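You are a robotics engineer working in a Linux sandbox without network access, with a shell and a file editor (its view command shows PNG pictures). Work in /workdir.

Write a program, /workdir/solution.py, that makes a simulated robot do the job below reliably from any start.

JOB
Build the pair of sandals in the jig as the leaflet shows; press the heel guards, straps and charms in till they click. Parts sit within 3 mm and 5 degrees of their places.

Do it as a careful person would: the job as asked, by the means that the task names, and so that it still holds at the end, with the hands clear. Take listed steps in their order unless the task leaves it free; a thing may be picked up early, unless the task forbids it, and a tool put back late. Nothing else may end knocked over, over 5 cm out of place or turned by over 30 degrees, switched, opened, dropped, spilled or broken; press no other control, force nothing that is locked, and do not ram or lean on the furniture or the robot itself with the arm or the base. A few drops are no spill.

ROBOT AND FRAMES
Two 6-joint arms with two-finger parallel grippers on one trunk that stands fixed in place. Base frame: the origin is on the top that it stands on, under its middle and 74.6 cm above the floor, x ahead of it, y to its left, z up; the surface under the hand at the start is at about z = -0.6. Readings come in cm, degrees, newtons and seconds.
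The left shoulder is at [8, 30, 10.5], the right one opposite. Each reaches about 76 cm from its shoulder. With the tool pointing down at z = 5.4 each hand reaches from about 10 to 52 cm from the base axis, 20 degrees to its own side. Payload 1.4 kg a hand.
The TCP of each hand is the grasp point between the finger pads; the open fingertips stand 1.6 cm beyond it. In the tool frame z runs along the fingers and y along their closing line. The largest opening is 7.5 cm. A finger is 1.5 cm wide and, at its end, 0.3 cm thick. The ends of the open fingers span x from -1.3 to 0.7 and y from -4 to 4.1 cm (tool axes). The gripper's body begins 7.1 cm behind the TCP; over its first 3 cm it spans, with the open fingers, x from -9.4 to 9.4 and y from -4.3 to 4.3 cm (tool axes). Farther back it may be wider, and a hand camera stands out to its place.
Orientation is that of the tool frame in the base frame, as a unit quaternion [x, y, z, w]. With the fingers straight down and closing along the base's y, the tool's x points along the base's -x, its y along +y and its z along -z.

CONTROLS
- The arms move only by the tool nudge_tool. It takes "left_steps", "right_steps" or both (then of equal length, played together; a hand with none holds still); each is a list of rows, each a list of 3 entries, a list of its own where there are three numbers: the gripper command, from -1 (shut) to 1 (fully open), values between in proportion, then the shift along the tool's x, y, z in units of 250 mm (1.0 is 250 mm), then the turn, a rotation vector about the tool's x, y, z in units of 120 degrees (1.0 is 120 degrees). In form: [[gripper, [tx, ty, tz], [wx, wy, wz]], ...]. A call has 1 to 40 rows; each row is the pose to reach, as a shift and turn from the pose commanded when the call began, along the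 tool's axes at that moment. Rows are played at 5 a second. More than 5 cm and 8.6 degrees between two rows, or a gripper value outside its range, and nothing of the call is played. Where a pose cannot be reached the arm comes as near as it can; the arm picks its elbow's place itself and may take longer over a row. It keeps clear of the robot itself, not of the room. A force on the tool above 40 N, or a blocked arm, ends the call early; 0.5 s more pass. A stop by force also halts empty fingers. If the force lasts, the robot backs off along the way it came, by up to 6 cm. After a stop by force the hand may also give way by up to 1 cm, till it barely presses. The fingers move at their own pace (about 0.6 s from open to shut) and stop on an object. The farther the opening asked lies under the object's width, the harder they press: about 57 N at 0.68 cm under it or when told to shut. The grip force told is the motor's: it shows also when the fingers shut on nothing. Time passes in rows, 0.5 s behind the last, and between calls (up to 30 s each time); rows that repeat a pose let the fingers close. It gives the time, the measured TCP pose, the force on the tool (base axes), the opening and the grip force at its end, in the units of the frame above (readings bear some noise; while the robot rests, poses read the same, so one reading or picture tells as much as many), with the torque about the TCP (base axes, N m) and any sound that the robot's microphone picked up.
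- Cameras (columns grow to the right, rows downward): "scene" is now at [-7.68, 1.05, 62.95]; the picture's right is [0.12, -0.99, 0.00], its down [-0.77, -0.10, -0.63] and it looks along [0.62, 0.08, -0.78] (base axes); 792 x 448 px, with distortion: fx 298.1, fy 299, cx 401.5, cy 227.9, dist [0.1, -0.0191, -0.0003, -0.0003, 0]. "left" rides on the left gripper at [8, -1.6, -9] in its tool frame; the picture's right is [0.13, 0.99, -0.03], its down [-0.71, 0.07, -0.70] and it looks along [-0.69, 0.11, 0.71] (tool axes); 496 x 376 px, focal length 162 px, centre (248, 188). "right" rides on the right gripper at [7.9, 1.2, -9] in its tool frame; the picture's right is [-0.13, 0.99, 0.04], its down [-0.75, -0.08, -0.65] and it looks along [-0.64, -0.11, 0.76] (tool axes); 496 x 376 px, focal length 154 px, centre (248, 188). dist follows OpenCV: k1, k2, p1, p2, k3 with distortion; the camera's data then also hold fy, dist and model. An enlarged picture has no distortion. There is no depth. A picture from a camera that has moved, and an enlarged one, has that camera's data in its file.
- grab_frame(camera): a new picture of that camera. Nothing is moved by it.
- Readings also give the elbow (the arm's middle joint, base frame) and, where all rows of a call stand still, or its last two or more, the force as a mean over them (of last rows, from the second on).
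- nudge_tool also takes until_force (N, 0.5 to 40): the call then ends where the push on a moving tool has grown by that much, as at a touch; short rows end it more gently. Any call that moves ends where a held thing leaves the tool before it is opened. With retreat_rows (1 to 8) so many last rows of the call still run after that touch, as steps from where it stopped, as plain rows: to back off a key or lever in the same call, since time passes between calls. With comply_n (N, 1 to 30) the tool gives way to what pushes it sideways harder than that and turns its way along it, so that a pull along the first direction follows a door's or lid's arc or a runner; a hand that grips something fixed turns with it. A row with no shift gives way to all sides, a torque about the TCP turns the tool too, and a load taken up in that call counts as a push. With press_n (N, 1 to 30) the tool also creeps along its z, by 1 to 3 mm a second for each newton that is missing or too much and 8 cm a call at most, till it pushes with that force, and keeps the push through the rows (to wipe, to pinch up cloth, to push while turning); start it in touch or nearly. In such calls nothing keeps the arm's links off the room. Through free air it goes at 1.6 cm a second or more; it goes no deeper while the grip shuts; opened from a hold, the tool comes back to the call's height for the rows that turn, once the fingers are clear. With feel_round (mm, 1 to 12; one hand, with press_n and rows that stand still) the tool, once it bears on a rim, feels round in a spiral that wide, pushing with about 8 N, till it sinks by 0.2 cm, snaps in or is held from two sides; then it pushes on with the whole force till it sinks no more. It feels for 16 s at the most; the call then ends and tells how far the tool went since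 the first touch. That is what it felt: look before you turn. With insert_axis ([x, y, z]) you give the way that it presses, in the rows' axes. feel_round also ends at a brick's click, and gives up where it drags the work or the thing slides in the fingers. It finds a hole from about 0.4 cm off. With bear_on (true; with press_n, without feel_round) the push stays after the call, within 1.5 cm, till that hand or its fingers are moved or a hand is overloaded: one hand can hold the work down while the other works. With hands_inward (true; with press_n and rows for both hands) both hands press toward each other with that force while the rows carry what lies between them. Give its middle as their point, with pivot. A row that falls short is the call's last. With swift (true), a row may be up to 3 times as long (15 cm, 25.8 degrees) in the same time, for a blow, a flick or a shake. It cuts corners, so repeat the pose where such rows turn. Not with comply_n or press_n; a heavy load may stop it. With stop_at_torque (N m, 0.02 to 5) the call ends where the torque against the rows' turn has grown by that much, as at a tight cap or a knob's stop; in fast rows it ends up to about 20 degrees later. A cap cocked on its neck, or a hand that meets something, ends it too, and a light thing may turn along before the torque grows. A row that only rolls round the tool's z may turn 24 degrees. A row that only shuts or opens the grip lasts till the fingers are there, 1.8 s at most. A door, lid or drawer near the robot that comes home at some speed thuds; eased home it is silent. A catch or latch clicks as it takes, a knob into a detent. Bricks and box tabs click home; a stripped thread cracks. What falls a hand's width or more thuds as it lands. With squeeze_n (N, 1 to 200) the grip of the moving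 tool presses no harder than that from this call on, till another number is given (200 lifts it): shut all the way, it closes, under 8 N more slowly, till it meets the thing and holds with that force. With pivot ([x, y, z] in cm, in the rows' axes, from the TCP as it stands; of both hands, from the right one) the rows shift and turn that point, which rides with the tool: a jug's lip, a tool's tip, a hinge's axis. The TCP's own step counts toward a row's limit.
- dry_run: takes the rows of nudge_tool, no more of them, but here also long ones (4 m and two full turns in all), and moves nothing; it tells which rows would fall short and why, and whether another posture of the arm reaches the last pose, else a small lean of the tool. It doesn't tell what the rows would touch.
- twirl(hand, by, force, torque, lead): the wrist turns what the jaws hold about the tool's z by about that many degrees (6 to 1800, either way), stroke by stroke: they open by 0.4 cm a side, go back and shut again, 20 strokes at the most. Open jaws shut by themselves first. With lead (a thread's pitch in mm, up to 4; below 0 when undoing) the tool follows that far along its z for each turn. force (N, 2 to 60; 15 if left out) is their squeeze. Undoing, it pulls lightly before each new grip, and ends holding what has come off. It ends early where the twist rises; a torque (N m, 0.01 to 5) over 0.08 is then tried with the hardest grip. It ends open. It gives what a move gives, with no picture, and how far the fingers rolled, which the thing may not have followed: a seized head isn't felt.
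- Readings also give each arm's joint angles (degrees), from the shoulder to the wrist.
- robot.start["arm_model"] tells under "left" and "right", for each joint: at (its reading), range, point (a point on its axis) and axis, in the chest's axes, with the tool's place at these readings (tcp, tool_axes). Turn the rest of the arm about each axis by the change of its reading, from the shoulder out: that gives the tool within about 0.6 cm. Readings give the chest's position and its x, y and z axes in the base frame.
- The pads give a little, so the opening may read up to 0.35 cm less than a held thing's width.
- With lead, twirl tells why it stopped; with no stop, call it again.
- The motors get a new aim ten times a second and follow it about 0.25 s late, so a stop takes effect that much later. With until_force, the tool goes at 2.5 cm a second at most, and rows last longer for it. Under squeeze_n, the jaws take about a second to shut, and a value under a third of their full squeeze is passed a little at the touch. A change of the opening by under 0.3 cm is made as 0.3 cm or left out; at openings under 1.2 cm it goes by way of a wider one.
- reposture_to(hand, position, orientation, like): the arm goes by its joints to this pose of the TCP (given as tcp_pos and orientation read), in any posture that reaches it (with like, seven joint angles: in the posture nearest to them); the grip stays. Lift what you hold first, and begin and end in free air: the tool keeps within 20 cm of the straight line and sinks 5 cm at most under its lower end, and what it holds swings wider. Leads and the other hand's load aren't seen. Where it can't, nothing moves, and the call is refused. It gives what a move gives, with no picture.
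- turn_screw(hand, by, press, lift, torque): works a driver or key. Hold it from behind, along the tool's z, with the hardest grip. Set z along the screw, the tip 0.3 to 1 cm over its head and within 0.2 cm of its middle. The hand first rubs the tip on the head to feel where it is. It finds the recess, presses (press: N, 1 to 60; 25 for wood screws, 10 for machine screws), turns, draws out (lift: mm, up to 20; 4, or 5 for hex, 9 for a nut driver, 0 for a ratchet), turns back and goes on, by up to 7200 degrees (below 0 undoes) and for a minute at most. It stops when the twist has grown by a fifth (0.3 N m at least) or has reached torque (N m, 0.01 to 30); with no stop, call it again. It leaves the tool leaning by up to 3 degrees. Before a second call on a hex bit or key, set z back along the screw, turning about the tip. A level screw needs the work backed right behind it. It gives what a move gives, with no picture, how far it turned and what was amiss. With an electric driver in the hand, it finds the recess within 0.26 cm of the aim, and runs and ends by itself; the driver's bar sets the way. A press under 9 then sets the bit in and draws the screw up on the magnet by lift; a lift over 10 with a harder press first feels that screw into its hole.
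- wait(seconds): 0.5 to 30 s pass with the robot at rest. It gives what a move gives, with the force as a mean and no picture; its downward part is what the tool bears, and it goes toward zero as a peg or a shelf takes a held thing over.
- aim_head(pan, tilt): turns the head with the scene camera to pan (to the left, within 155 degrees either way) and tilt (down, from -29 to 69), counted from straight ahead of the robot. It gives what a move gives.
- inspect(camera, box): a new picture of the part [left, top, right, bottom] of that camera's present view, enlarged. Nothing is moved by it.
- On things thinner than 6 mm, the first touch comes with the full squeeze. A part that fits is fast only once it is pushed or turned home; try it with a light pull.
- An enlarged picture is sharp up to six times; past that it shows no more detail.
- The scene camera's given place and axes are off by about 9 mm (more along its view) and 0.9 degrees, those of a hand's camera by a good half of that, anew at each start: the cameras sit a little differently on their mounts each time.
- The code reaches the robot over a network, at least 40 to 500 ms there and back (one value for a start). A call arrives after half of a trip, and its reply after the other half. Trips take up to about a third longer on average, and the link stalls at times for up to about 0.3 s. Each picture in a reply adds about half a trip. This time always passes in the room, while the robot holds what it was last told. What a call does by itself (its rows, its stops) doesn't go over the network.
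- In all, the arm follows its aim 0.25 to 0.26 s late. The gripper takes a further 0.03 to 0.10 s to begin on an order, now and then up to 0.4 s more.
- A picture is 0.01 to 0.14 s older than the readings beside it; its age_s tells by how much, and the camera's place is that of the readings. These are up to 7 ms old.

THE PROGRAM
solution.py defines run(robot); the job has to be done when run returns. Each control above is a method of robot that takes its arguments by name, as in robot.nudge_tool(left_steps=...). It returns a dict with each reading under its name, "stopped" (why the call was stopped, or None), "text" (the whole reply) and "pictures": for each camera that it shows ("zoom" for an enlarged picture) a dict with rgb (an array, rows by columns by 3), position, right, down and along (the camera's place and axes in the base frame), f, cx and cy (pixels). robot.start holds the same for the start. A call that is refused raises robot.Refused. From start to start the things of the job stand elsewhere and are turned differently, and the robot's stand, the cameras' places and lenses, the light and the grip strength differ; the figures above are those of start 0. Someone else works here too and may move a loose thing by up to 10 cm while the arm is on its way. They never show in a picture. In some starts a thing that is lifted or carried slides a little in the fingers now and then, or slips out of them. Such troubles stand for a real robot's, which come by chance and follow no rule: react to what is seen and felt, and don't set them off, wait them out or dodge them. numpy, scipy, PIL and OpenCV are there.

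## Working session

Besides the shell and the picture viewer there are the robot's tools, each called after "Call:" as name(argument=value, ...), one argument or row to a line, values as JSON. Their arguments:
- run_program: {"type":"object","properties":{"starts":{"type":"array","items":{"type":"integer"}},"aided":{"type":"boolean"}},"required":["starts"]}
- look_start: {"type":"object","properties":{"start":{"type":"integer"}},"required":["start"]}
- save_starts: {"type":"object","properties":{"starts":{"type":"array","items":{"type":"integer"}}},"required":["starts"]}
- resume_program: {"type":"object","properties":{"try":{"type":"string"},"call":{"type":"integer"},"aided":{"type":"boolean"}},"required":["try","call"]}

Start 0 reads:
time_s: 0.0
left_tcp_pos: [39.69, 29.45, 11.57]
left_orientation: [-0.001, 1.0, -0.005, -0.006]
left_contact_force: [-0.3, -0.6, 0.2]
left_torque: [-0.02, 0.03, 0.0]
left_grip_width: 7.49
left_gripper_force: 0.1
left_joint angles: [0.6, 25.1, 0.0, 76.1, 79.6, 89.5, 0.6]
left_elbow: [19.19, 29.9, 34.38]
right_tcp_pos: [39.82, -29.48, 12.06]
right_orientation: [0.001, 1.0, 0.005, -0.011]
right_contact_force: [-0.2, 0.2, 0.0]
right_torque: [0.04, -0.02, 0.0]
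right_grip_width: 7.49
right_gripper_force: 0.0
right_joint angles: [0.5, 26.1, 0.0, 73.6, 81.6, 89.3, 0.6]
right_elbow: [19.58, -29.88, 34.21]
chest position: [-0.01, 0.01, 10.51]
chest axes: [[1.0, 0.0, 0.0], [0.0, 1.0, 0.0], [0.0, 0.0, 1.0]]
head pan, tilt: [7.2, 51.2]
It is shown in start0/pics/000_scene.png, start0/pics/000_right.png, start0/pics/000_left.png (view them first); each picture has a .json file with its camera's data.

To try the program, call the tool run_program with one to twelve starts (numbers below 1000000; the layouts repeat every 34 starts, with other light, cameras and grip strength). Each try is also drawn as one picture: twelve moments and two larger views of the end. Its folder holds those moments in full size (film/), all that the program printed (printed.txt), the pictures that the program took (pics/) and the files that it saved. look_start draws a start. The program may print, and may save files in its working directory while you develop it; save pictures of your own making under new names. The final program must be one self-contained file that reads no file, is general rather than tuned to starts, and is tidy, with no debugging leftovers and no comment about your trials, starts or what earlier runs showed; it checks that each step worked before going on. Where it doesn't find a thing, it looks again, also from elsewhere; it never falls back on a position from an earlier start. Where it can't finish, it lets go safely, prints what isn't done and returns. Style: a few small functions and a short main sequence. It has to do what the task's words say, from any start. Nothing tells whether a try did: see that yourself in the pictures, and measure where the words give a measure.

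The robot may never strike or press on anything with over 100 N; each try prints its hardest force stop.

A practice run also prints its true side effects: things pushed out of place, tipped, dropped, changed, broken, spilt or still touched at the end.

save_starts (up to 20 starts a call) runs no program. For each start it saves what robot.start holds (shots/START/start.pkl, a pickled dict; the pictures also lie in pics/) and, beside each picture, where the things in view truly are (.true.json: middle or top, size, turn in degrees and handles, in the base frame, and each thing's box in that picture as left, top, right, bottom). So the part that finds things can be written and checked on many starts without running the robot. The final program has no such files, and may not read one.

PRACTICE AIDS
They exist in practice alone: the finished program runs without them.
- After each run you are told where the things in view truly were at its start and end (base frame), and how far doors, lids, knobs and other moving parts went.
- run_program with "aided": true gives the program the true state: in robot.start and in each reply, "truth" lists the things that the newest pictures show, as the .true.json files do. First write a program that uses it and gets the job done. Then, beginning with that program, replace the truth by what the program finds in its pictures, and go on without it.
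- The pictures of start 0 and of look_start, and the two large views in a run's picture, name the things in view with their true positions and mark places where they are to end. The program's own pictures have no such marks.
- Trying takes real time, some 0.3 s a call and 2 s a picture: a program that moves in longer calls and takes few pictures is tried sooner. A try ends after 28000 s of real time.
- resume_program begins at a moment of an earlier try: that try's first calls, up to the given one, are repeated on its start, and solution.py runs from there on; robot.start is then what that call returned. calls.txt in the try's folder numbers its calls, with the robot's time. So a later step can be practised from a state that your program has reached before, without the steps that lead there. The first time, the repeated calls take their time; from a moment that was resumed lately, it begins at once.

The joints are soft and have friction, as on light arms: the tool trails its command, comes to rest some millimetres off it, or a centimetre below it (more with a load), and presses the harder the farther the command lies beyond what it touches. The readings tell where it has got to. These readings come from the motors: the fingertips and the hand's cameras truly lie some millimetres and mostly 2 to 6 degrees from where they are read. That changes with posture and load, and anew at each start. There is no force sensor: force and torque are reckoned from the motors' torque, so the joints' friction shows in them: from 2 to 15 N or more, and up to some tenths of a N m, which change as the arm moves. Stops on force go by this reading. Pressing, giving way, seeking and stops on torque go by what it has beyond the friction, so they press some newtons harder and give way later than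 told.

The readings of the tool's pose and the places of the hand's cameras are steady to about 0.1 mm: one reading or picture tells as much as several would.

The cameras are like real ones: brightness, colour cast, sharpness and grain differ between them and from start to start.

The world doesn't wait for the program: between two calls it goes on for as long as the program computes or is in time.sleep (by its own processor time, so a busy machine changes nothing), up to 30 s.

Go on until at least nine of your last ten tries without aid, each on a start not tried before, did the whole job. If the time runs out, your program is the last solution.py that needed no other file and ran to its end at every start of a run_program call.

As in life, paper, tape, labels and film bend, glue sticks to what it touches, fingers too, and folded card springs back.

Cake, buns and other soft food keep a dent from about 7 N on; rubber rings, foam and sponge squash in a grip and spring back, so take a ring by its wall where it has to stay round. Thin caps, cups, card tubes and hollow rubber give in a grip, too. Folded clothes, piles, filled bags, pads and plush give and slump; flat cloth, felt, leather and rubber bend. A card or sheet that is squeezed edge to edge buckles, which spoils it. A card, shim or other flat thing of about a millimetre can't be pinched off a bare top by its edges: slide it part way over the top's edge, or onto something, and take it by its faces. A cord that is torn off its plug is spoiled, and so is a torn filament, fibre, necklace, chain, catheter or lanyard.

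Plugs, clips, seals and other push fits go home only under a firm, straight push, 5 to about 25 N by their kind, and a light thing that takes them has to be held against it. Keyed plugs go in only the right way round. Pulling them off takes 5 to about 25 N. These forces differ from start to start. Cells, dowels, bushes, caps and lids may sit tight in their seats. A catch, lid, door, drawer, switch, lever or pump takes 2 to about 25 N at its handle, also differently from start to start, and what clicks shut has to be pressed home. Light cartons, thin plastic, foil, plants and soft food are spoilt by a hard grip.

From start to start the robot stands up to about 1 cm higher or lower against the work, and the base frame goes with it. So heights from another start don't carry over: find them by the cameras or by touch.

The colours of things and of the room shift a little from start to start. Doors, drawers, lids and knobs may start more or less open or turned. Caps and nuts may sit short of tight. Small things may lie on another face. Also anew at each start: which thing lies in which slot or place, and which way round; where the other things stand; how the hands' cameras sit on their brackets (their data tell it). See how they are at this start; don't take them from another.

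```bash
cd /workdir; ls -laR . | head -50; for f in start0/pics/*.json; do echo $f; cat $f; echo; done; nproc; free -g; python3 -c "import cv2, scipy, numpy; print(cv2.__version__, scipy.__version__, numpy.__version__)"
```

```text
.:
total 16
drwxr-xr-x  4 agent agent 4096 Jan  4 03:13 .
drwxr-xr-x 22 root  root  4096 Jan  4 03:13 ..
drwxr-xr-x  2 agent agent 4096 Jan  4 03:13 pics
drwxr-xr-x  3 agent agent 4096 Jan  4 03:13 start0

./pics:
total 8
drwxr-xr-x 2 agent agent 4096 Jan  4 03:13 .
drwxr-xr-x 4 agent agent 4096 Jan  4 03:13 ..

./start0:
total 12
drwxr-xr-x 3 agent agent 4096 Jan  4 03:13 .
drwxr-xr-x 4 agent agent 4096 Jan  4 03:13 ..
drwxr-xr-x 2 agent agent 4096 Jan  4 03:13 pics

./start0/pics:
total 1012
drwxr-xr-x 2 agent agent   4096 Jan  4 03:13 .
drwxr-xr-x 3 agent agent   4096 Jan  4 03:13 ..
-rw-r--r-- 1 agent agent    195 Jan  1  1970 000_left.json
-rw-r--r-- 1 agent agent 279986 Jan  1  1970 000_left.png
-rw-r--r-- 1 agent agent    197 Jan  1  1970 000_right.json
-rw-r--r-- 1 agent agent 203743 Jan  1  1970 000_right.png
-rw-r--r-- 1 agent agent    271 Jan  1  1970 000_scene.json
-rw-r--r-- 1 agent agent 527410 Jan  1  1970 000_scene.png
start0/pics/000_left.json
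{"position": [31.85, 27.95, 20.66], "right": [-0.1261, 0.9917, 0.0257], "down": [0.7206, 0.0737, 0.6894], "along": [0.6818, 0.1054, -0.7239], "f": 161.9, "cx": 248.0, "cy": 188.0, "age_s": 0.045}
start0/pics/000_right.json
{"position": [32.03, -28.31, 21.28], "right": [0.1353, 0.9903, -0.0297], "down": [0.7702, -0.0862, 0.632], "along": [0.6234, -0.1084, -0.7744], "f": 154.0, "cx": 248.0, "cy": 188.0, "age_s": 0.019}
start0/pics/000_scene.json
{"position": [-7.68, 1.05, 62.95], "right": [0.1249, -0.9922, 0.0], "down": [-0.7736, -0.0974, -0.6261], "along": [0.6212, 0.0782, -0.7797], "f": 298.1, "cx": 401.5, "cy": 227.9, "fy": 299.0, "dist": [0.1, -0.0191, -0.0003, -0.0003, 0], "model": "radial", "age_s": 0.045}
2
               total        used        free      shared  buff/cache   available
Mem:               3           0           3           0           0           3
Swap:              0           0           0
4.12.0 1.16.1 2.3.5
```

View /workdir/start0/pics/000_scene.png

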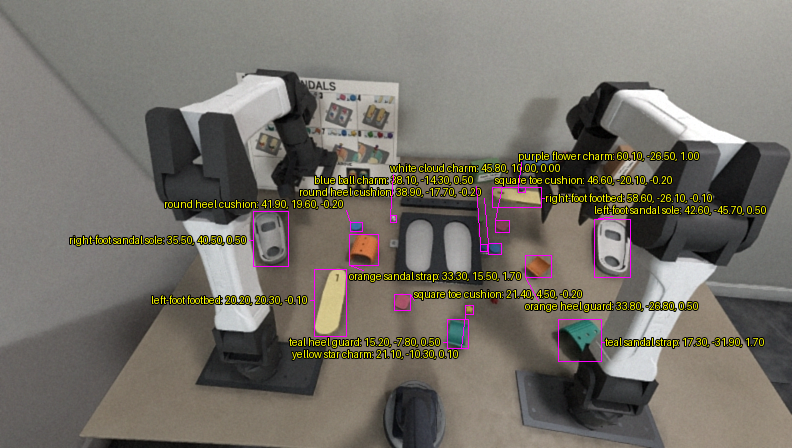

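View /workdir/start0/pics/000_left.png

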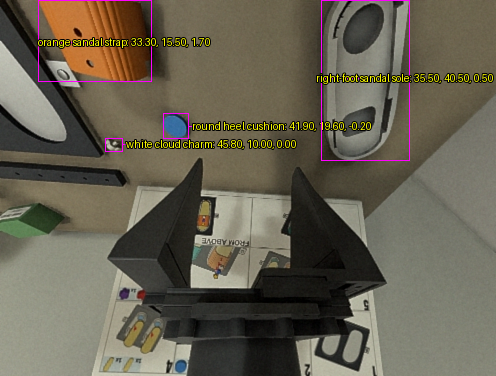

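View /workdir/start0/pics/000_right.png

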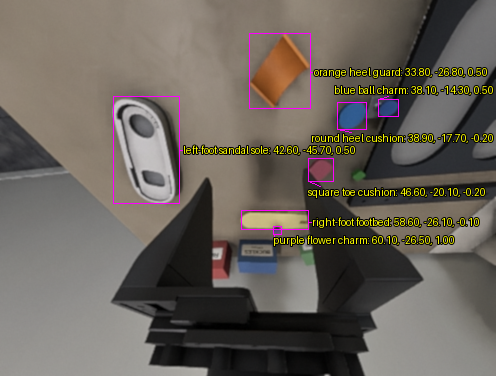

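Call:
save_starts(
  starts=[0,1,2,3,4,5,6,7,8,9,10,11,12,13,14,15,16,17,18,19],
)

```text
shots/0: start.pkl, pics/000_scene.true.json, pics/000_right.true.json, pics/000_left.true.json
shots/1: start.pkl, pics/000_scene.true.json, pics/000_right.true.json, pics/000_left.true.json
shots/2: start.pkl, pics/000_scene.true.json, pics/000_right.true.json, pics/000_left.true.json
shots/3: start.pkl, pics/000_scene.true.json, pics/000_right.true.json, pics/000_left.true.json
shots/4: start.pkl, pics/000_scene.true.json, pics/000_right.true.json, pics/000_left.true.json
shots/5: start.pkl, pics/000_scene.true.json, pics/000_right.true.json, pics/000_left.true.json
shots/6: start.pkl, pics/000_scene.true.json, pics/000_right.true.json, pics/000_left.true.json
shots/7: start.pkl, pics/000_scene.true.json, pics/000_right.true.json, pics/000_left.true.json
shots/8: start.pkl, pics/000_scene.true.json, pics/000_right.true.json, pics/000_left.true.json
shots/9: start.pkl, pics/000_scene.true.json, pics/000_right.true.json, pics/000_left.true.json
shots/10: start.pkl, pics/000_scene.true.json, pics/000_right.true.json, pics/000_left.true.json
shots/11: start.pkl, pics/000_scene.true.json, pics/000_right.true.json, pics/000_left.true.json
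shots/12: start.pkl, pics/000_scene.true.json, pics/000_right.true.json, pics/000_left.true.json
shots/13: start.pkl, pics/000_scene.true.json, pics/000_right.true.json, pics/000_left.true.json
shots/14: start.pkl, pics/000_scene.true.json, pics/000_right.true.json, pics/000_left.true.json
shots/15: start.pkl, pics/000_scene.true.json, pics/000_right.true.json, pics/000_left.true.json
shots/16: start.pkl, pics/000_scene.true.json, pics/000_right.true.json, pics/000_left.true.json
shots/17: start.pkl, pics/000_scene.true.json, pics/000_right.true.json, pics/000_left.true.json
shots/18: start.pkl, pics/000_scene.true.json, pics/000_right.true.json, pics/000_left.true.json
shots/19: start.pkl, pics/000_scene.true.json, pics/000_right.true.json, pics/000_left.true.json
```

Call:
look_start(
  start=1,
)

```text
time_s: 0.0
left_tcp_pos: [39.31, 29.48, 12.45]
left_orientation: [-0.001, 1.0, -0.004, -0.015]
left_contact_force: [0.6, -0.4, 0.2]
left_torque: [-0.02, 0.01, 0.02]
left_grip_width: 7.5
left_gripper_force: 0.1
left_joint angles: [0.6, 25.3, 0.0, 73.9, 82.4, 89.4, 0.7]
left_elbow: [19.31, 29.91, 34.4]
right_tcp_pos: [39.84, -29.53, 12.55]
right_orientation: [0.003, 1.0, 0.004, -0.017]
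right_contact_force: [1.5, -0.3, 0.8]
right_torque: [-0.03, 0.01, -0.01]
right_grip_width: 7.5
right_gripper_force: 0.1
right_joint angles: [0.4, 26.8, 0.0, 71.5, 83.5, 89.5, 0.8]
right_elbow: [19.92, -29.92, 34.12]
chest position: [-0.01, 0.01, 10.5]
chest axes: [[1.0, 0.0, 0.0], [0.0, 1.0, 0.0], [0.0, 0.0, 1.0]]
head pan, tilt: [3.7, 66.3]
pictures: runs/002_start1/pics/000_scene.png, runs/002_start1/pics/000_right.png, runs/002_start1/pics/000_left.png
```

```bash
cd /workdir; ls -R shots/0 runs; cat shots/0/pics/000_scene.true.json; echo; cat shots/0/pics/000_left.true.json; python3 -c "
import pickle
d=pickle.load(open('shots/0/start.pkl','rb'))
for k,v in d.items():
    if k=='pictures':
        for c,p in v.items(): print(c,{a:(b if a!='rgb' else b.shape) for a,b in p.items()})
    else: print(k,':',v)
"
```

```text
runs:
002_start1

runs/002_start1:
pics

runs/002_start1/pics:
000_left.json
000_left.png
000_right.json
000_right.png
000_scene.json
000_scene.png

shots/0:
pics
start.pkl

shots/0/pics:
000_left.json
000_left.png
000_left.true.json
000_right.json
000_right.png
000_right.true.json
000_scene.json
000_scene.png
000_scene.true.json
{"time_s": 0.0, "things": [{"name": "left-foot sandal sole", "centre": [42.6, -45.7, 0.5], "size": [7.0, 17.0, 2.1], "yaw": -108.0, "tilt": 0, "foot_top_z": [-0.6, 1.5], "box": [594, 219, 630, 277]}, {"name": "round heel cushion", "centre": [41.9, 19.6, -0.2], "size": [3.0, 3.0, 0.8], "yaw": 24.0, "tilt": 0, "foot_top_z": [-0.6, 0.2], "box": [350, 222, 362, 231]}, {"name": "square toe cushion", "centre": [21.4, 4.5, -0.2], "size": [3.4, 3.0, 0.8], "yaw": 162.0, "tilt": 0, "foot_top_z": [-0.6, 0.2], "box": [394, 294, 410, 310]}, {"name": "left-foot footbed", "centre": [20.2, 20.3, -0.1], "size": [4.9, 15.6, 0.9], "yaw": 94.0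, "tilt": 0, "foot_top_z": [-0.6, 0.3], "box": [314, 269, 346, 336]}, {"name": "right-foot sandal sole", "centre": [35.5, 40.5, 0.5], "size": [7.0, 17.0, 2.1], "yaw": -61.0, "tilt": 0, "foot_top_z": [-0.6, 1.5], "box": [253, 211, 288, 266]}, {"name": "round heel cushion", "centre": [38.9, -17.7, -0.2], "size": [3.0, 3.0, 0.8], "yaw": -42.0, "tilt": 0, "foot_top_z": [-0.6, 0.2], "box": [488, 243, 501, 254]}, {"name": "square toe cushion", "centre": [46.6, -20.1, -0.2], "size": [3.4, 3.0, 0.8], "yaw": 146.0, "tilt": 0, "foot_top_z": [-0.6, 0.2], "box": [495, 220, 509, 232]}, {"name": "right-foot footbed", "centre": [58.6, -26.1, -0.1], "size": [4.9, 15.6, 0.9], "yaw": 175.0, "tilt": 0, "foot_top_z": [-0.6, 0.3], "box": [492, 187, 541, 207]}, {"name": "orange heel guard", "centre": [33.8, -26.8, 0.5], "size": [5.0, 2.1, 3.6], "yaw": 134.0, "tilt": 90, "foot_top_z": [-0.6, 1.6], "box": [525, 255, 551, 277]}, {"name": "orange sandal strap", "centre": [33.3, 15.5, 1.7], "size": [5.8, 5.6, 4.6], "yaw": 85.0, "tilt": 0, "foot_top_z": [-0.6, 4.0], "box": [349, 234, 378, 265]}, {"name": "yellow star charm", "centre": [21.1, -10.3, 0.1], "size": [1.7, 1.6, 1.4], "yaw": -25.0, "tilt": 0, "foot_top_z": [-0.6, 0.8], "box": [465, 305, 473, 314]}, {"name": "blue ball charm", "centre": [38.1, -14.3, 0.5], "size": [1.6, 1.6, 1.4], "yaw": 117.0, "tilt": 23, "foot_top_z": [-0.5, 1.6], "box": [480, 244, 487, 251]}, {"name": "white cloud charm", "centre": [45.8, 10.0, 0.0], "size": [1.8, 1.1, 1.4], "yaw": 38.0, "tilt": 90, "foot_top_z": [-0.6, 0.6], "box": [390, 215, 396, 222]}, {"name": "teal heel guard", "centre": [15.2, -7.8, 0.5], "size": [5.0, 2.1, 3.6], "yaw": -8.0, "tilt": 90, "foot_top_z": [-0.6, 1.6], "box": [447, 319, 468, 348]}, {"name": "teal sandal strap", "centre": [17.3, -31.9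, 1.7], "size": [5.8, 5.6, 4.6], "yaw": -153.0, "tilt": 0, "foot_top_z": [-0.6, 4.0], "box": [558, 319, 601, 361]}, {"name": "purple flower charm", "centre": [60.1, -26.5, 1.0], "size": [1.5, 1.5, 1.4], "yaw": 105.0, "tilt": 0, "foot_top_z": [0.3, 1.7], "box": [518, 187, 525, 192]}]}
{"time_s": 0.0, "things": [{"name": "left-foot sandal sole", "centre": [42.6, -45.7, 0.5], "size": [7.0, 17.0, 2.1], "yaw": -108.0, "tilt": 0, "foot_top_z": [-0.6, 1.5]}, {"name": "round heel cushion", "centre": [41.9, 19.6, -0.2], "size": [3.0, 3.0, 0.8], "yaw": 24.0, "tilt": 0, "foot_top_z": [-0.6, 0.2], "box": [163, 113, 188, 138]}, {"name": "square toe cushion", "centre": [21.4, 4.5, -0.2], "size": [3.4, 3.0, 0.8], "yaw": 162.0, "tilt": 0, "foot_top_z": [-0.6, 0.2]}, {"name": "left-foot footbed", "centre": [20.2, 20.3, -0.1], "size": [4.9, 15.6, 0.9], "yaw": 94.0, "tilt": 0, "foot_top_z": [-0.6, 0.3]}, {"name": "right-foot sandal sole", "centre": [35.5, 40.5, 0.5], "size": [7.0, 17.0, 2.1], "yaw": -61.0, "tilt": 0, "foot_top_z": [-0.6, 1.5], "box": [321, 0, 409, 160]}, {"name": "round heel cushion", "centre": [38.9, -17.7, -0.2], "size": [3.0, 3.0, 0.8], "yaw": -42.0, "tilt": 0, "foot_top_z": [-0.6, 0.2]}, {"name": "square toe cushion", "centre": [46.6, -20.1, -0.2], "size": [3.4, 3.0, 0.8], "yaw": 146.0, "tilt": 0, "foot_top_z": [-0.6, 0.2]}, {"name": "right-foot footbed", "centre": [58.6, -26.1, -0.1], "size": [4.9, 15.6, 0.9], "yaw": 175.0, "tilt": 0, "foot_top_z": [-0.6, 0.3]}, {"name": "orange heel guard", "centre": [33.8, -26.8, 0.5], "size": [5.0, 2.1, 3.6], "yaw": 134.0, "tilt": 90, "foot_top_z": [-0.6, 1.6]}, {"name": "orange sandal strap", "centre": [33.3, 15.5, 1.7], "size": [5.8, 5.6, 4.6], "yaw": 85.0, "tilt": 0, "foot_top_z": [-0.6, 4.0], "box": [38, 0, 151, 81]}, {"name":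 "yellow star charm", "centre": [21.1, -10.3, 0.1], "size": [1.7, 1.6, 1.4], "yaw": -25.0, "tilt": 0, "foot_top_z": [-0.6, 0.8]}, {"name": "blue ball charm", "centre": [38.1, -14.3, 0.5], "size": [1.6, 1.6, 1.4], "yaw": 117.0, "tilt": 23, "foot_top_z": [-0.5, 1.6]}, {"name": "white cloud charm", "centre": [45.8, 10.0, 0.0], "size": [1.8, 1.1, 1.4], "yaw": 38.0, "tilt": 90, "foot_top_z": [-0.6, 0.6], "box": [105, 138, 122, 151]}, {"name": "teal heel guard", "centre": [15.2, -7.8, 0.5], "size": [5.0, 2.1, 3.6], "yaw": -8.0, "tilt": 90, "foot_top_z": [-0.6, 1.6]}, {"name": "teal sandal strap", "centre": [17.3, -31.9, 1.7], "size": [5.8, 5.6, 4.6], "yaw": -153.0, "tilt": 0, "foot_top_z": [-0.6, 4.0]}, {"name": "purple flower charm", "centre": [60.1, -26.5, 1.0], "size": [1.5, 1.5, 1.4], "yaw": 105.0, "tilt": 0, "foot_top_z": [0.3, 1.7]}]}stopped : None
text : time_s: 0.0
left_tcp_pos: [39.69, 29.45, 11.57]
left_orientation: [-0.001, 1.0, -0.005, -0.006]
left_contact_force: [-0.3, -0.6, 0.2]
left_torque: [-0.02, 0.03, 0.0]
left_grip_width: 7.49
left_gripper_force: 0.1
left_joint angles: [0.6, 25.1, 0.0, 76.1, 79.6, 89.5, 0.6]
left_elbow: [19.19, 29.9, 34.38]
right_tcp_pos: [39.82, -29.48, 12.06]
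right_orientation: [0.001, 1.0, 0.005, -0.011]
right_contact_force: [-0.2, 0.2, 0.0]
right_torque: [0.04, -0.02, 0.0]
right_grip_width: 7.49
right_gripper_force: 0.0
right_joint angles: [0.5, 26.1, 0.0, 73.6, 81.6, 89.3, 0.6]
right_elbow: [19.58, -29.88, 34.21]
chest position: [-0.01, 0.01, 10.51]
chest axes: [[1.0, 0.0, 0.0], [0.0, 1.0, 0.0], [0.0, 0.0, 1.0]]
head pan, tilt: [7.2, 51.2]
time_s : 0.0
left_tcp_pos : [39.69, 29.45, 11.57]
left_orientation : [-0.001, 1.0, -0.005, -0.006]
left_contact_force : [-0.3, -0.6, 0.2]
left_torque : [-0.02, 0.03, 0.0]
left_grip_width : 7.49
left_gripper_force : 0.1
left_joint angles : [0.6, 25.1, 0.0, 76.1, 79.6, 89.5, 0.6]
left_elbow : [19.19, 29.9, 34.38]
right_tcp_pos : [39.82, -29.48, 12.06]
right_orientation : [0.001, 1.0, 0.005, -0.011]
right_contact_force : [-0.2, 0.2, 0.0]
right_torque : [0.04, -0.02, 0.0]
right_grip_width : 7.49
right_gripper_force : 0.0
right_joint angles : [0.5, 26.1, 0.0, 73.6, 81.6, 89.3, 0.6]
right_elbow : [19.58, -29.88, 34.21]
chest position : [-0.01, 0.01, 10.51]
chest axes : [[1.0, 0.0, 0.0], [0.0, 1.0, 0.0], [0.0, 0.0, 1.0]]
head pan, tilt : [7.2, 51.2]
scene {'position': array([-7.68,  1.05, 62.95]), 'right': array([ 0.1249, -0.9922,  0.    ]), 'down': array([-0.7736, -0.0974, -0.6261]), 'along': array([ 0.6212,  0.0782, -0.7797]), 'f': 298.1, 'cx': 401.5, 'cy': 227.9, 'fy': 299.0, 'dist': array([ 0.1   , -0.0191, -0.0003, -0.0003,  0.    ]), 'model': 'radial', 'age_s': 0.045, 'rgb': (448, 792, 3)}
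right {'position': array([ 32.03, -28.31,  21.28]), 'right': array([ 0.1353,  0.9903, -0.0297]), 'down': array([ 0.7702, -0.0862,  0.632 ]), 'along': array([ 0.6234, -0.1084, -0.7744]), 'f': 154.0, 'cx': 248.0, 'cy': 188.0, 'age_s': 0.019, 'rgb': (376, 496, 3)}
left {'position': array([31.85, 27.95, 20.66]), 'right': array([-0.1261,  0.9917,  0.0257]), 'down': array([0.7206, 0.0737, 0.6894]), 'along': array([ 0.6818,  0.1054, -0.7239]), 'f': 161.9, 'cx': 248.0, 'cy': 188.0, 'age_s': 0.045, 'rgb': (376, 496, 3)}
arm_model : {'left': {'at': [0.58, 25.11, 0.0, 76.05, 79.57, 89.49, 0.63], 'range': [[-148.0, 173.0], [-88.0, 118.0], [0.0, 0.0], [2.0, 175.0], [-88.0, 88.0], [2.0, 178.0], [-118.0, 118.0]], 'point': [[6.0, 30.0, -4.09], [8.0, 29.98, 0.0], [8.0, 29.98, 0.0], [19.2, 29.86, 23.91], [44.4, 29.61, 25.05], [48.25, 29.57, 17.61], [44.26, 29.58, 14.13]], 'axis': [[0.0, 0.0, -1.0], [0.0101, 1.0, 0.0], [0.0, 0.0, 0.0], [0.0101, 1.0, 0.0], [0.0101, 1.0, 0.0], [0.9999, -0.0101, -0.0127], [0.0128, 0.0088, 0.9999]], 'slides': [False, False, False, False, False, False, False], 'tcp': [39.69, 29.46, 1.08], 'tool_axes': [[-0.9999, -0.0009, 0.0128], [-0.001, 1.0, -0.0088], [-0.0128, -0.0088, -0.9999]]}, 'right': {'at': [0.5, 26.12, 0.0, 73.62, 81.6, 89.35, 0.63], 'range': [[-148.0, 173.0], [-88.0, 118.0], [0.0, 0.0], [2.0, 175.0], [-88.0, 88.0], [2.0, 178.0], [-118.0, 118.0]], 'point': [[6.0, -30.0, -4.09], [8.0, -29.98, 0.0], [8.0, -29.98, 0.0], [19.62, -29.88, 23.71], [44.78, -29.66, 25.48], [48.56, -29.63, 17.99], [44.53, -29.63, 14.55]], 'axis': [[0.0, 0.0, 1.0], [-0.0086, 1.0, 0.0], [0.0, 0.0, 0.0], [-0.0086, 1.0, 0.0], [-0.0086, 1.0, 0.0], [-0.9997, -0.0086, 0.0233], [-0.0234, 0.0112, -0.9997]], 'slides': [False, False, False, False, False, False, False], 'tcp': [39.82, -29.47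, 1.56], 'tool_axes': [[-0.9997, 0.0023, 0.0235], [0.0025, 0.9999, 0.0111], [-0.0234, 0.0112, -0.9997]]}}
```

View /workdir/runs/002_start1/pics/000_scene.png

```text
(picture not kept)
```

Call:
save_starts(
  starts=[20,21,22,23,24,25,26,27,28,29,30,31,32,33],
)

```text
shots/20: start.pkl, pics/000_scene.true.json, pics/000_right.true.json, pics/000_left.true.json
shots/21: start.pkl, pics/000_scene.true.json, pics/000_right.true.json, pics/000_left.true.json
shots/22: start.pkl, pics/000_scene.true.json, pics/000_right.true.json, pics/000_left.true.json
shots/23: start.pkl, pics/000_scene.true.json, pics/000_right.true.json, pics/000_left.true.json
shots/24: start.pkl, pics/000_scene.true.json, pics/000_right.true.json, pics/000_left.true.json
shots/25: start.pkl, pics/000_scene.true.json, pics/000_right.true.json, pics/000_left.true.json
shots/26: start.pkl, pics/000_scene.true.json, pics/000_right.true.json, pics/000_left.true.json
shots/27: start.pkl, pics/000_scene.true.json, pics/000_right.true.json, pics/000_left.true.json
shots/28: start.pkl, pics/000_scene.true.json, pics/000_right.true.json, pics/000_left.true.json
shots/29: start.pkl, pics/000_scene.true.json, pics/000_right.true.json, pics/000_left.true.json
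shots/30: start.pkl, pics/000_scene.true.json, pics/000_right.true.json, pics/000_left.true.json
shots/31: start.pkl, pics/000_scene.true.json, pics/000_right.true.json, pics/000_left.true.json
shots/32: start.pkl, pics/000_scene.true.json, pics/000_right.true.json, pics/000_left.true.json
shots/33: start.pkl, pics/000_scene.true.json, pics/000_right.true.json, pics/000_left.true.json
```

```bash
cd /workdir; python3 - <<'E'
import json,glob
import numpy as np
allt={}
for s in range(34):
    t=json.load(open(f'shots/{s}/pics/000_scene.true.json'))['things']
    print('--',s)
    for x in t:
        print('   ',x['name'].ljust(26),x['centre'],x['size'],x['yaw'],x['tilt'],x['foot_top_z'], {k:v for k,v in x.items() if k not in('name','centre','size','yaw','tilt','foot_top_z','box')} or '') if s<5 else None
        allt.setdefault(x['name'],[]).append(x)
for n,l in allt.items():
    c=np.array([x['centre'] for x in l])
    print(n,len(l),c.min(0),c.max(0),set(tuple(x['size']) for x in l),sorted(set(x['tilt'] for x in l)))
E
cat > solution.py <<'E'
import numpy as np
def run(robot):
    r=robot.nudge_tool(left_steps=[[1,[0.04*i,0.08*i,0],[0,0,0]] for i in range(1,11)], right_steps=[[1,[0.04*i,-0.08*i,0],[0,0,0]] for i in range(1,11)])
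    print(r['text'])
    r=robot.aim_head(pan=15,tilt=35)
    print(r['text'])
    r=robot.grab_frame(camera='scene')
    print(r['text'])
    r=robot.inspect(camera='scene',box=[250,80,500,280])
    print(r['text'])
    print({k:(v if k!='rgb' else v.shape) for k,v in r['pictures']['zoom'].items()})
E
```

```text
-- 0
    left-foot sandal sole      [42.6, -45.7, 0.5] [7.0, 17.0, 2.1] -108.0 0 [-0.6, 1.5] 
    round heel cushion         [41.9, 19.6, -0.2] [3.0, 3.0, 0.8] 24.0 0 [-0.6, 0.2] 
    square toe cushion         [21.4, 4.5, -0.2] [3.4, 3.0, 0.8] 162.0 0 [-0.6, 0.2] 
    left-foot footbed          [20.2, 20.3, -0.1] [4.9, 15.6, 0.9] 94.0 0 [-0.6, 0.3] 
    right-foot sandal sole     [35.5, 40.5, 0.5] [7.0, 17.0, 2.1] -61.0 0 [-0.6, 1.5] 
    round heel cushion         [38.9, -17.7, -0.2] [3.0, 3.0, 0.8] -42.0 0 [-0.6, 0.2] 
    square toe cushion         [46.6, -20.1, -0.2] [3.4, 3.0, 0.8] 146.0 0 [-0.6, 0.2] 
    right-foot footbed         [58.6, -26.1, -0.1] [4.9, 15.6, 0.9] 175.0 0 [-0.6, 0.3] 
    orange heel guard          [33.8, -26.8, 0.5] [5.0, 2.1, 3.6] 134.0 90 [-0.6, 1.6] 
    orange sandal strap        [33.3, 15.5, 1.7] [5.8, 5.6, 4.6] 85.0 0 [-0.6, 4.0] 
    yellow star charm          [21.1, -10.3, 0.1] [1.7, 1.6, 1.4] -25.0 0 [-0.6, 0.8] 
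    blue ball charm            [38.1, -14.3, 0.5] [1.6, 1.6, 1.4] 117.0 23 [-0.5, 1.6] 
    white cloud charm          [45.8, 10.0, 0.0] [1.8, 1.1, 1.4] 38.0 90 [-0.6, 0.6] 
    teal heel guard            [15.2, -7.8, 0.5] [5.0, 2.1, 3.6] -8.0 90 [-0.6, 1.6] 
    teal sandal strap          [17.3, -31.9, 1.7] [5.8, 5.6, 4.6] -153.0 0 [-0.6, 4.0] 
    purple flower charm        [60.1, -26.5, 1.0] [1.5, 1.5, 1.4] 105.0 0 [0.3, 1.7] 
-- 1
    left-foot sandal sole      [28.3, -39.8, 0.4] [7.0, 17.0, 2.1] -111.0 0 [-0.7, 1.4] 
    round heel cushion         [10.3, 4.8, -0.3] [3.0, 3.0, 0.8] 33.0 0 [-0.7, 0.1] 
    square toe cushion         [25.4, -19.5, -0.3] [3.4, 3.0, 0.8] 25.0 0 [-0.7, 0.1] 
    left-foot footbed          [32.7, 31.8, -0.2] [4.9, 15.6, 0.9] -106.0 0 [-0.7, 0.2] 
    right-foot sandal sole     [32.1, 45.2, 0.4] [7.0, 17.0, 2.1] 136.0 0 [-0.7, 1.4] 
    round heel cushion         [19.5, 23.3, -0.3] [3.0, 3.0, 0.8] -7.0 0 [-0.7, 0.1] 
    square toe cushion         [21.3, -7.4, -0.3] [3.4, 3.0, 0.8] 34.0 0 [-0.7, 0.1] 
    right-foot footbed         [-2.2, -14.2, -0.2] [4.9, 15.6, 0.9] 34.0 0 [-0.7, 0.2] 
    orange heel guard          [40.8, -29.9, 0.4] [5.0, 2.1, 3.6] -48.0 90 [-0.7, 1.5] 
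    orange sandal strap        [34.4, -23.5, 1.6] [5.8, 5.6, 4.6] 70.0 0 [-0.7, 3.9] 
    yellow star charm          [17.5, 13.3, 0.0] [1.7, 1.6, 1.4] -158.0 0 [-0.7, 0.7] 
    blue ball charm            [39.1, -12.4, 0.0] [1.6, 1.6, 1.4] -146.0 0 [-0.7, 0.7] 
    white cloud charm          [29.9, 1.7, 0.3] [1.8, 1.1, 1.4] 31.0 90 [-0.3, 0.9] 
    teal heel guard            [7.5, 17.1, 0.4] [5.0, 2.1, 3.6] -176.0 90 [-0.7, 1.5] 
    teal sandal strap          [45.8, 29.8, 1.6] [5.8, 5.6, 4.6] 94.0 0 [-0.7, 3.9] 
    purple flower charm        [54.3, 4.1, 0.0] [1.5, 1.5, 1.4] -1.0 0 [-0.7, 0.7] 
-- 2
    left-foot sandal sole      [23.2, 21.2, 0.6] [7.0, 17.0, 2.1] -83.0 0 [-0.4, 1.7] 
    round heel cushion         [36.2, -0.4, 0.0] [3.0, 3.0, 0.8] -148.0 0 [-0.4, 0.4] 
    square toe cushion         [11.4, -16.7, 0.0] [3.4, 3.0, 0.8] -47.0 0 [-0.4, 0.4] 
    left-foot footbed          [35.7, 8.7, 0.0] [4.9, 15.6, 0.9] -73.0 0 [-0.4, 0.5] 
    right-foot sandal sole     [47.9, -54.4, 0.6] [7.0, 17.0, 2.1] -81.0 0 [-0.4, 1.7] 
    round heel cushion         [21.4, -41.7, 0.0] [3.0, 3.0, 0.8] 3.0 0 [-0.4, 0.4] 
    square toe cushion         [53.9, -32.5, 0.0] [3.4, 3.0, 0.8] -64.0 0 [-0.4, 0.4] 
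    right-foot footbed         [44.6, -40.1, 0.0] [4.9, 15.6, 0.9] -57.0 0 [-0.4, 0.5] 
    orange heel guard          [39.1, -32.0, 0.7] [5.0, 2.1, 3.6] 87.0 90 [-0.4, 1.7] 
    orange sandal strap        [21.5, -18.1, 1.9] [5.8, 5.6, 4.6] -150.0 0 [-0.4, 4.2] 
    yellow star charm          [64.8, -13.4, 0.3] [1.7, 1.6, 1.4] -118.0 0 [-0.4, 1.0] 
    blue ball charm            [13.9, -5.0, 0.3] [1.6, 1.6, 1.4] -30.0 0 [-0.4, 1.0] 
    white cloud charm          [52.0, -5.1, 0.1] [1.8, 1.1, 1.4] -73.0 90 [-0.4, 0.7] 
    teal heel guard            [50.6, -61.1, 0.7] [5.0, 2.1, 3.6] 5.0 90 [-0.4, 1.7] 
    teal sandal strap          [64.7, -33.9, 1.9] [5.8, 5.6, 4.6] 170.0 0 [-0.4, 4.2] 
    purple flower charm        [51.3, -28.6, 0.3] [1.5, 1.5, 1.4] -56.0 0 [-0.4, 1.0] 
-- 3
    left-foot sandal sole      [11.1, -13.1, 0.6] [7.0, 17.0, 2.1] 33.0 0 [-0.4, 1.7] 
    round heel cushion         [33.1, 40.7, 0.0] [3.0, 3.0, 0.8] 57.0 0 [-0.4, 0.4] 
    square toe cushion         [20.6, 32.1, 0.0] [3.4, 3.0, 0.8] -78.0 0 [-0.4, 0.4] 
    left-foot footbed          [39.4, -24.5, 0.0] [4.9, 15.6, 0.9] 135.0 0 [-0.4, 0.5] 
    right-foot sandal sole     [51.9, 46.7, 0.6] [7.0, 17.0, 2.1] 104.0 0 [-0.4, 1.7] 
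    round heel cushion         [29.9, -18.4, 0.0] [3.0, 3.0, 0.8] 37.0 0 [-0.4, 0.4] 
    square toe cushion         [24.9, -6.4, 0.0] [3.4, 3.0, 0.8] -178.0 0 [-0.4, 0.4] 
    right-foot footbed         [47.4, 33.3, 0.0] [4.9, 15.6, 0.9] -130.0 0 [-0.4, 0.5] 
    orange heel guard          [22.3, 23.9, 0.7] [5.0, 2.1, 3.6] 96.0 90 [-0.4, 1.7] 
    orange sandal strap        [14.5, 13.1, 1.9] [5.8, 5.6, 4.6] 38.0 0 [-0.4, 4.2] 
    yellow star charm          [31.3, 1.5, 0.7] [1.7, 1.6, 1.4] 135.0 90 [-0.3, 1.8] 
    blue ball charm            [36.3, 24.5, 0.3] [1.6, 1.6, 1.4] 8.0 0 [-0.4, 1.0] 
    white cloud charm          [60.9, 27.9, 0.1] [1.8, 1.1, 1.4] -163.0 90 [-0.4, 0.7] 
    teal heel guard            [24.6, -22.2, 0.7] [5.0, 2.1, 3.6] 132.0 90 [-0.4, 1.7] 
    teal sandal strap          [44.4, 23.2, 1.9] [5.8, 5.6, 4.6] 25.0 0 [-0.4, 4.2] 
    purple flower charm        [43.8, 6.0, 0.7] [1.5, 1.5, 1.4] 177.0 90 [-0.1, 1.5] 
-- 4
    left-foot sandal sole      [12.6, 65.4, 0.8] [7.0, 17.0, 2.1] -110.0 0 [-0.2, 1.9] 
    round heel cushion         [9.6, 46.0, 0.1] [3.0, 3.0, 0.8] -167.0 0 [-0.2, 0.5] 
    square toe cushion         [19.8, 31.9, 0.1] [3.4, 3.0, 0.8] 76.0 0 [-0.2, 0.5] 
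    left-foot footbed          [20.4, -2.2, 0.2] [4.9, 15.6, 0.9] 96.0 0 [-0.2, 0.7] 
    right-foot sandal sole     [44.4, 2.7, 0.8] [7.0, 17.0, 2.1] 6.0 0 [-0.2, 1.9] 
    round heel cushion         [15.7, 34.5, 0.1] [3.0, 3.0, 0.8] -12.0 0 [-0.2, 0.5] 
    square toe cushion         [58.6, 22.3, 0.1] [3.4, 3.0, 0.8] 51.0 0 [-0.2, 0.5] 
    right-foot footbed         [27.5, 50.7, 0.2] [4.9, 15.6, 0.9] -76.0 0 [-0.2, 0.7] 
    orange heel guard          [26.2, 9.9, 0.8] [5.0, 2.1, 3.6] 117.0 90 [-0.2, 1.9] 
    orange sandal strap        [34.6, 70.9, 2.1] [5.8, 5.6, 4.6] -45.0 0 [-0.2, 4.4] 
    yellow star charm          [34.7, 2.6, 0.5] [1.7, 1.6, 1.4] -114.0 0 [-0.2, 1.2] 
    blue ball charm            [33.0, 59.7, 0.5] [1.6, 1.6, 1.4] 49.0 0 [-0.2, 1.2] 
    white cloud charm          [45.7, 35.0, 0.3] [1.8, 1.1, 1.4] -69.0 90 [-0.3, 0.9] 
    teal heel guard            [56.4, 33.5, 0.8] [5.0, 2.1, 3.6] -140.0 90 [-0.2, 1.9] 
    teal sandal strap          [13.0, 19.0, 2.1] [5.8, 5.6, 4.6] 49.0 0 [-0.2, 4.4] 
    purple flower charm        [52.2, 14.5, 0.5] [1.5, 1.5, 1.4] 28.0 0 [-0.2, 1.2] 
-- 5
-- 6
-- 7
-- 8
-- 9
-- 10
-- 11
-- 12
-- 13
-- 14
-- 15
-- 16
-- 17
-- 18
-- 19
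-- 20
-- 21
-- 22
-- 23
-- 24
-- 25
-- 26
-- 27
-- 28
-- 29
-- 30
-- 31
-- 32
-- 33
left-foot sandal sole 34 [ 11.1 -59.2   0.1] [55.  65.4  1.1] {(7.0, 17.0, 2.1)} [0]
round heel cushion 66 [  7.  -41.7  -0.6] [69.  46.6  0.4] {(3.0, 3.0, 0.8)} [0]
square toe cushion 67 [  3.1 -36.9  -0.6] [60.9 55.   0.4] {(3.4, 3.0, 0.8)} [0]
left-foot footbed 34 [ 13.6 -31.7  -0.5] [54.8 56.7  0.5] {(4.9, 15.6, 0.9)} [0]
right-foot sandal sole 33 [ -1.5 -61.6   0.1] [58.6 67.8  1.1] {(7.0, 17.0, 2.1)} [0]
right-foot footbed 34 [ -2.2 -40.3  -0.5] [58.6 64.8  0.5] {(4.9, 15.6, 0.9)} [0]
orange heel guard 33 [  9.4 -44.8   0.1] [60.8 67.5  1.1] {(5.0, 2.1, 3.6)} [90]
orange sandal strap 34 [ 11.3 -39.7   1.3] [65.4 70.9  2.3] {(5.8, 5.6, 4.6)} [0]
yellow star charm 34 [ 17.5 -37.4  -0.3] [65.4 23.4  1.6] {(1.7, 1.6, 1.4)} [0, 45, 90]
blue ball charm 33 [ 13.9 -23.6  -0.2] [61.7 59.7  0.9] {(1.6, 1.6, 1.4)} [0, 23, 180]
white cloud charm 34 [ 16.1 -25.4  -0.4] [64.2 49.8  1.1] {(1.8, 1.1, 1.4)} [90, 180]
teal heel guard 34 [ -2.5 -61.1   0.1] [63.6 43.5  1.1] {(5.0, 2.1, 3.6)} [90]
teal sandal strap 34 [ 12.9 -37.    1.3] [64.7 46.3  2.3] {(5.8, 5.6, 4.6)} [0]
purple flower charm 33 [ 13.1 -28.6  -0.2] [67.1 44.9  1.5] {(1.5, 1.5, 1.4)} [0, 46, 90]
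red heart charm 7 [ 10.6 -10.9  -0.2] [61.5 43.4  0.6] {(1.6, 1.4, 1.4)} [90]
```

Call:
run_program(
  starts=[0],
)

```text
start 0: the program ran to its end; ended at 4 s after 4 calls; force stops 0; side effects: none; picture: runs/004_start0/film.png
truly, at the start (base frame, cm): left-foot sandal sole middle [42.6, -45.7, 0.5], turned -108.0 degrees; round heel cushion middle [41.9, 19.6, -0.2], turned 24.0 degrees; square toe cushion middle [21.4, 4.5, -0.2], turned 162.0 degrees; left-foot footbed middle [20.2, 20.3, -0.1], turned 94.0 degrees; right-foot sandal sole middle [35.5, 40.5, 0.5], turned -61.0 degrees; round heel cushion middle [38.9, -17.7, -0.2], turned -42.0 degrees; square toe cushion middle [46.6, -20.1, -0.2], turned 146.0 degrees; right-foot footbed middle [58.6, -26.1, -0.1], turned 175.0 degrees; orange heel guard middle [33.8, -26.8, 0.5], turned 134.0 degrees; orange sandal strap middle [33.3, 15.5, 1.7], turned 85.0 degrees; yellow star charm middle [21.1, -10.3, 0.1], turned -25.0 degrees; blue ball charm middle [38.1, -14.3, 0.5], turned 117.0 degrees; white cloud charm middle [45.8, 10.0, 0.0], turned 38.0 degrees; teal heel guard middle [15.2, -7.8, 0.5], turned -8.0 degrees; teal sandal strap middle [17.3, -31.9, 1.7], turned -153.0 degrees; purple flower charm middle [60.1, -26.5, 1.0], turned 105.0 degrees
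truly, at the end (base frame, cm): left-foot sandal sole middle [42.6, -45.7, 0.5], turned -108.0 degrees; round heel cushion middle [41.9, 19.6, -0.2], turned 24.0 degrees; square toe cushion middle [21.4, 4.5, -0.2], turned 162.0 degrees; left-foot footbed middle [20.2, 20.3, -0.1], turned 94.0 degrees; right-foot sandal sole middle [35.5, 40.5, 0.5], turned -61.0 degrees; round heel cushion middle [38.9, -17.7, -0.2], turned -42.0 degrees; square toe cushion middle [46.6, -20.1, -0.2], turned 146.0 degrees; right-foot footbed middle [58.6, -26.1, -0.1], turned 175.0 degrees; orange heel guard middle [33.8, -26.8, 0.5], turned 134.0 degrees; orange sandal strap middle [33.3, 15.5, 1.7], turned 85.0 degrees; yellow star charm middle [21.1, -10.3, 0.1], turned -25.0 degrees; blue ball charm middle [38.1, -14.3, 0.5], turned 117.0 degrees; white cloud charm middle [45.8, 10.0, 0.0], turned 38.0 degrees; teal sandal strap middle [17.3, -31.9, 1.7], turned -153.0 degrees; purple flower charm middle [60.1, -26.5, 1.0], turned 105.0 degrees; red heart charm middle [23.9, -16.1, 0.1], turned -114.0 degrees
time_s: 2.6
left_tcp_pos: [29.35, 49.11, 11.42]
left_orientation: [-0.002, 1.0, -0.006, -0.015]
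left_contact_force: [-1.9, -2.4, -1.6]
left_torque: [0.0, 0.03, 0.07]
left_grip_width: 7.49
left_gripper_force: 0.0
left_joint angles: [-34.4, 15.9, 0.0, 89.3, 76.6, 90.4, -34.2]
left_elbow: [13.6, 35.2, 35.89]
right_tcp_pos: [29.62, -49.16, 11.89]
right_orientation: [0.002, 1.0, 0.011, -0.018]
right_contact_force: [-2.8, 2.6, -1.9]
right_torque: [0.02, 0.01, -0.06]
right_grip_width: 7.49
right_gripper_force: 0.1
right_joint angles: [-34.3, 17.1, 0.0, 86.7, 78.7, 90.1, -34.0]
right_elbow: [14.08, -35.52, 35.7]
left joints allow a turn about the tool's z of: [80.0, -160.0]
right joints allow a turn about the tool's z of: [160.0, -80.0]
chest position: [-0.01, 0.01, 10.51]
chest axes: [[1.0, 0.0, 0.0], [0.0, 1.0, 0.0], [0.0, 0.0, 1.0]]
head pan, tilt: [7.2, 51.2]
time_s: 3.9
left_tcp_pos: [29.36, 49.12, 11.43]
left_orientation: [-0.002, 1.0, -0.005, -0.014]
left_contact_force: [-0.4, -1.4, -1.4]
left_torque: [-0.02, 0.01, 0.0]
left_grip_width: 7.49
left_gripper_force: 0.0
left_joint angles: [-34.4, 15.8, 0.0, 89.3, 76.6, 90.4, -34.2]
left_elbow: [13.6, 35.2, 35.89]
right_tcp_pos: [29.61, -49.15, 11.89]
right_orientation: [0.003, 1.0, 0.011, -0.018]
right_contact_force: [-1.5, 1.4, -0.8]
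right_torque: [-0.01, 0.06, -0.05]
right_grip_width: 7.49
right_gripper_force: 0.2
right_joint angles: [-34.3, 17.1, 0.0, 86.7, 78.7, 90.1, -34.0]
right_elbow: [14.0, -35.5, 35.71]
chest position: [-0.01, 0.01, 10.51]
chest axes: [[1.0, 0.0, 0.0], [0.0, 1.0, 0.0], [0.0, 0.0, 1.0]]
head pan, tilt: [15.1, 35.0]
taken
2.28 times; it has an f, cx and cy of its own
{'position': array([-6.49,  2.57, 65.54]), 'right': array([ 0.2602, -0.9656,  0.    ]), 'down': array([-0.5544, -0.1494, -0.8187]), 'along': array([ 0.7905,  0.213 , -0.5742]), 'f': 680.6, 'cx': 453.4, 'cy': 328.8, 'age_s': 0.027, 'rgb': (447, 792, 3)}
```

```bash
cd /workdir; ls -R runs/004_start0; cat runs/004_start0/calls.txt
```

```text
runs/004_start0:
calls.txt
film
film.png
pics
printed.txt
solution.py

runs/004_start0/film:
00_0s.png
01_0s.png
02_0s.png
03_4s.png
04_4s.png
05_4s.png
06_4s.png
07_4s.png
08_4s.png
09_4s.png
10_4s.png
11_4s.png

runs/004_start0/pics:
000_left.json
000_left.png
000_right.json
000_right.png
000_scene.json
000_scene.png
003_scene.json
003_scene.png
004_zoom.json
004_zoom.png
1 2.6 s nudge_tool
2 3.9 s aim_head
3 4.0 s grab_frame
4 4.1 s inspect
```

View /workdir/runs/004_start0/film.png

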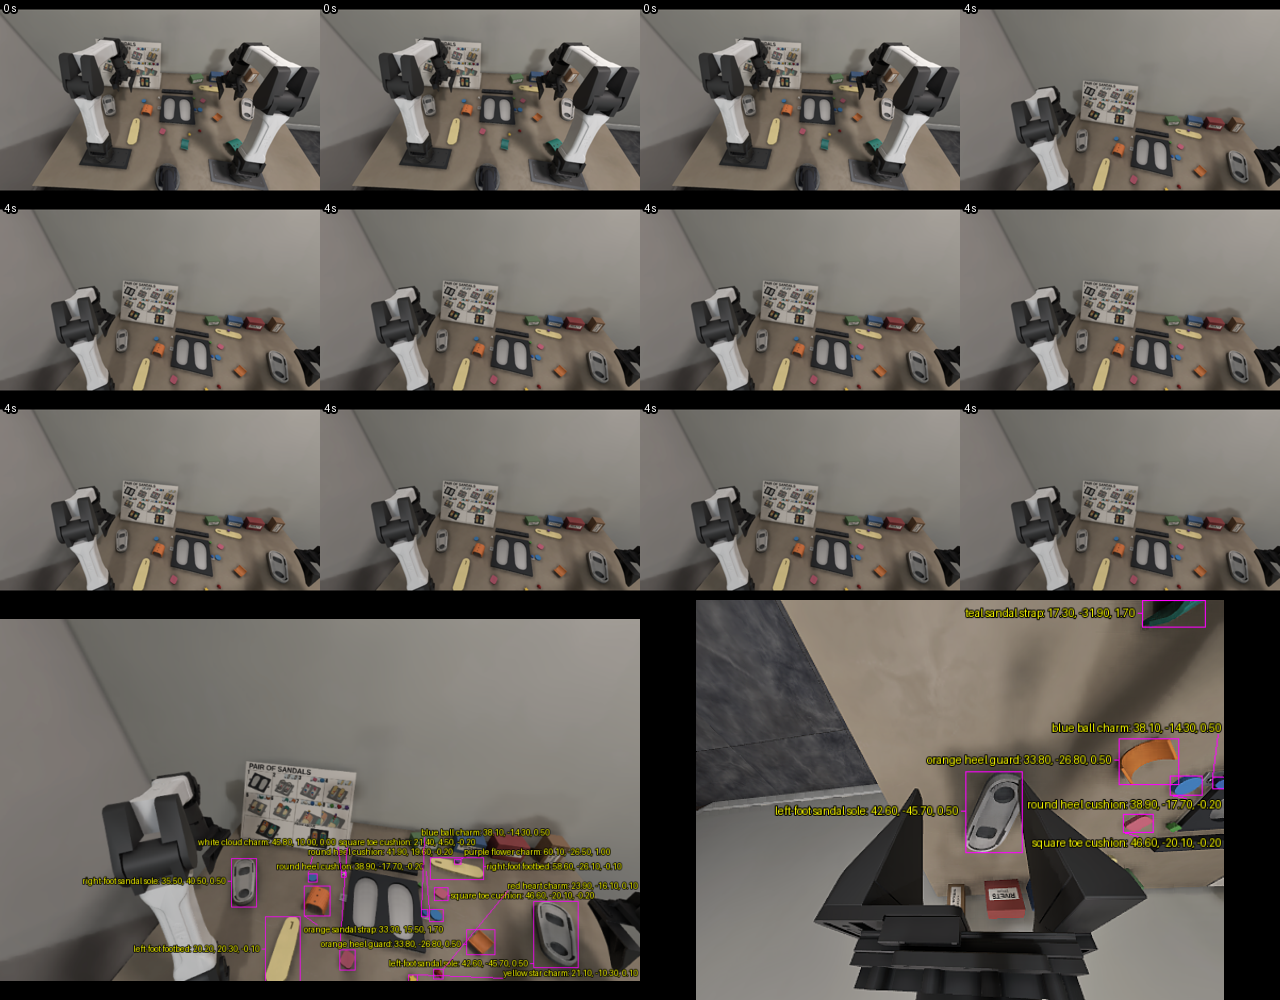

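```bash
cd /workdir; cat > solution.py <<'E'
import numpy as np
def run(robot):
    r=robot.nudge_tool(left_steps=[[1,[0.04*i,0.08*i,0],[0,0,0]] for i in range(1,11)], right_steps=[[1,[0.04*i,-0.08*i,0],[0,0,0]] for i in range(1,11)])
    r=robot.aim_head(pan=15,tilt=35)
    r=robot.inspect(camera='scene',box=[295,170,450,295])
    for b in ([300,175,375,235],[370,180,445,240],[295,225,370,290],[365,225,440,290],[420,290,530,420]):
        r=robot.inspect(camera='scene',box=b)
        print(r['text'])
E
```

```text
(no output)
```

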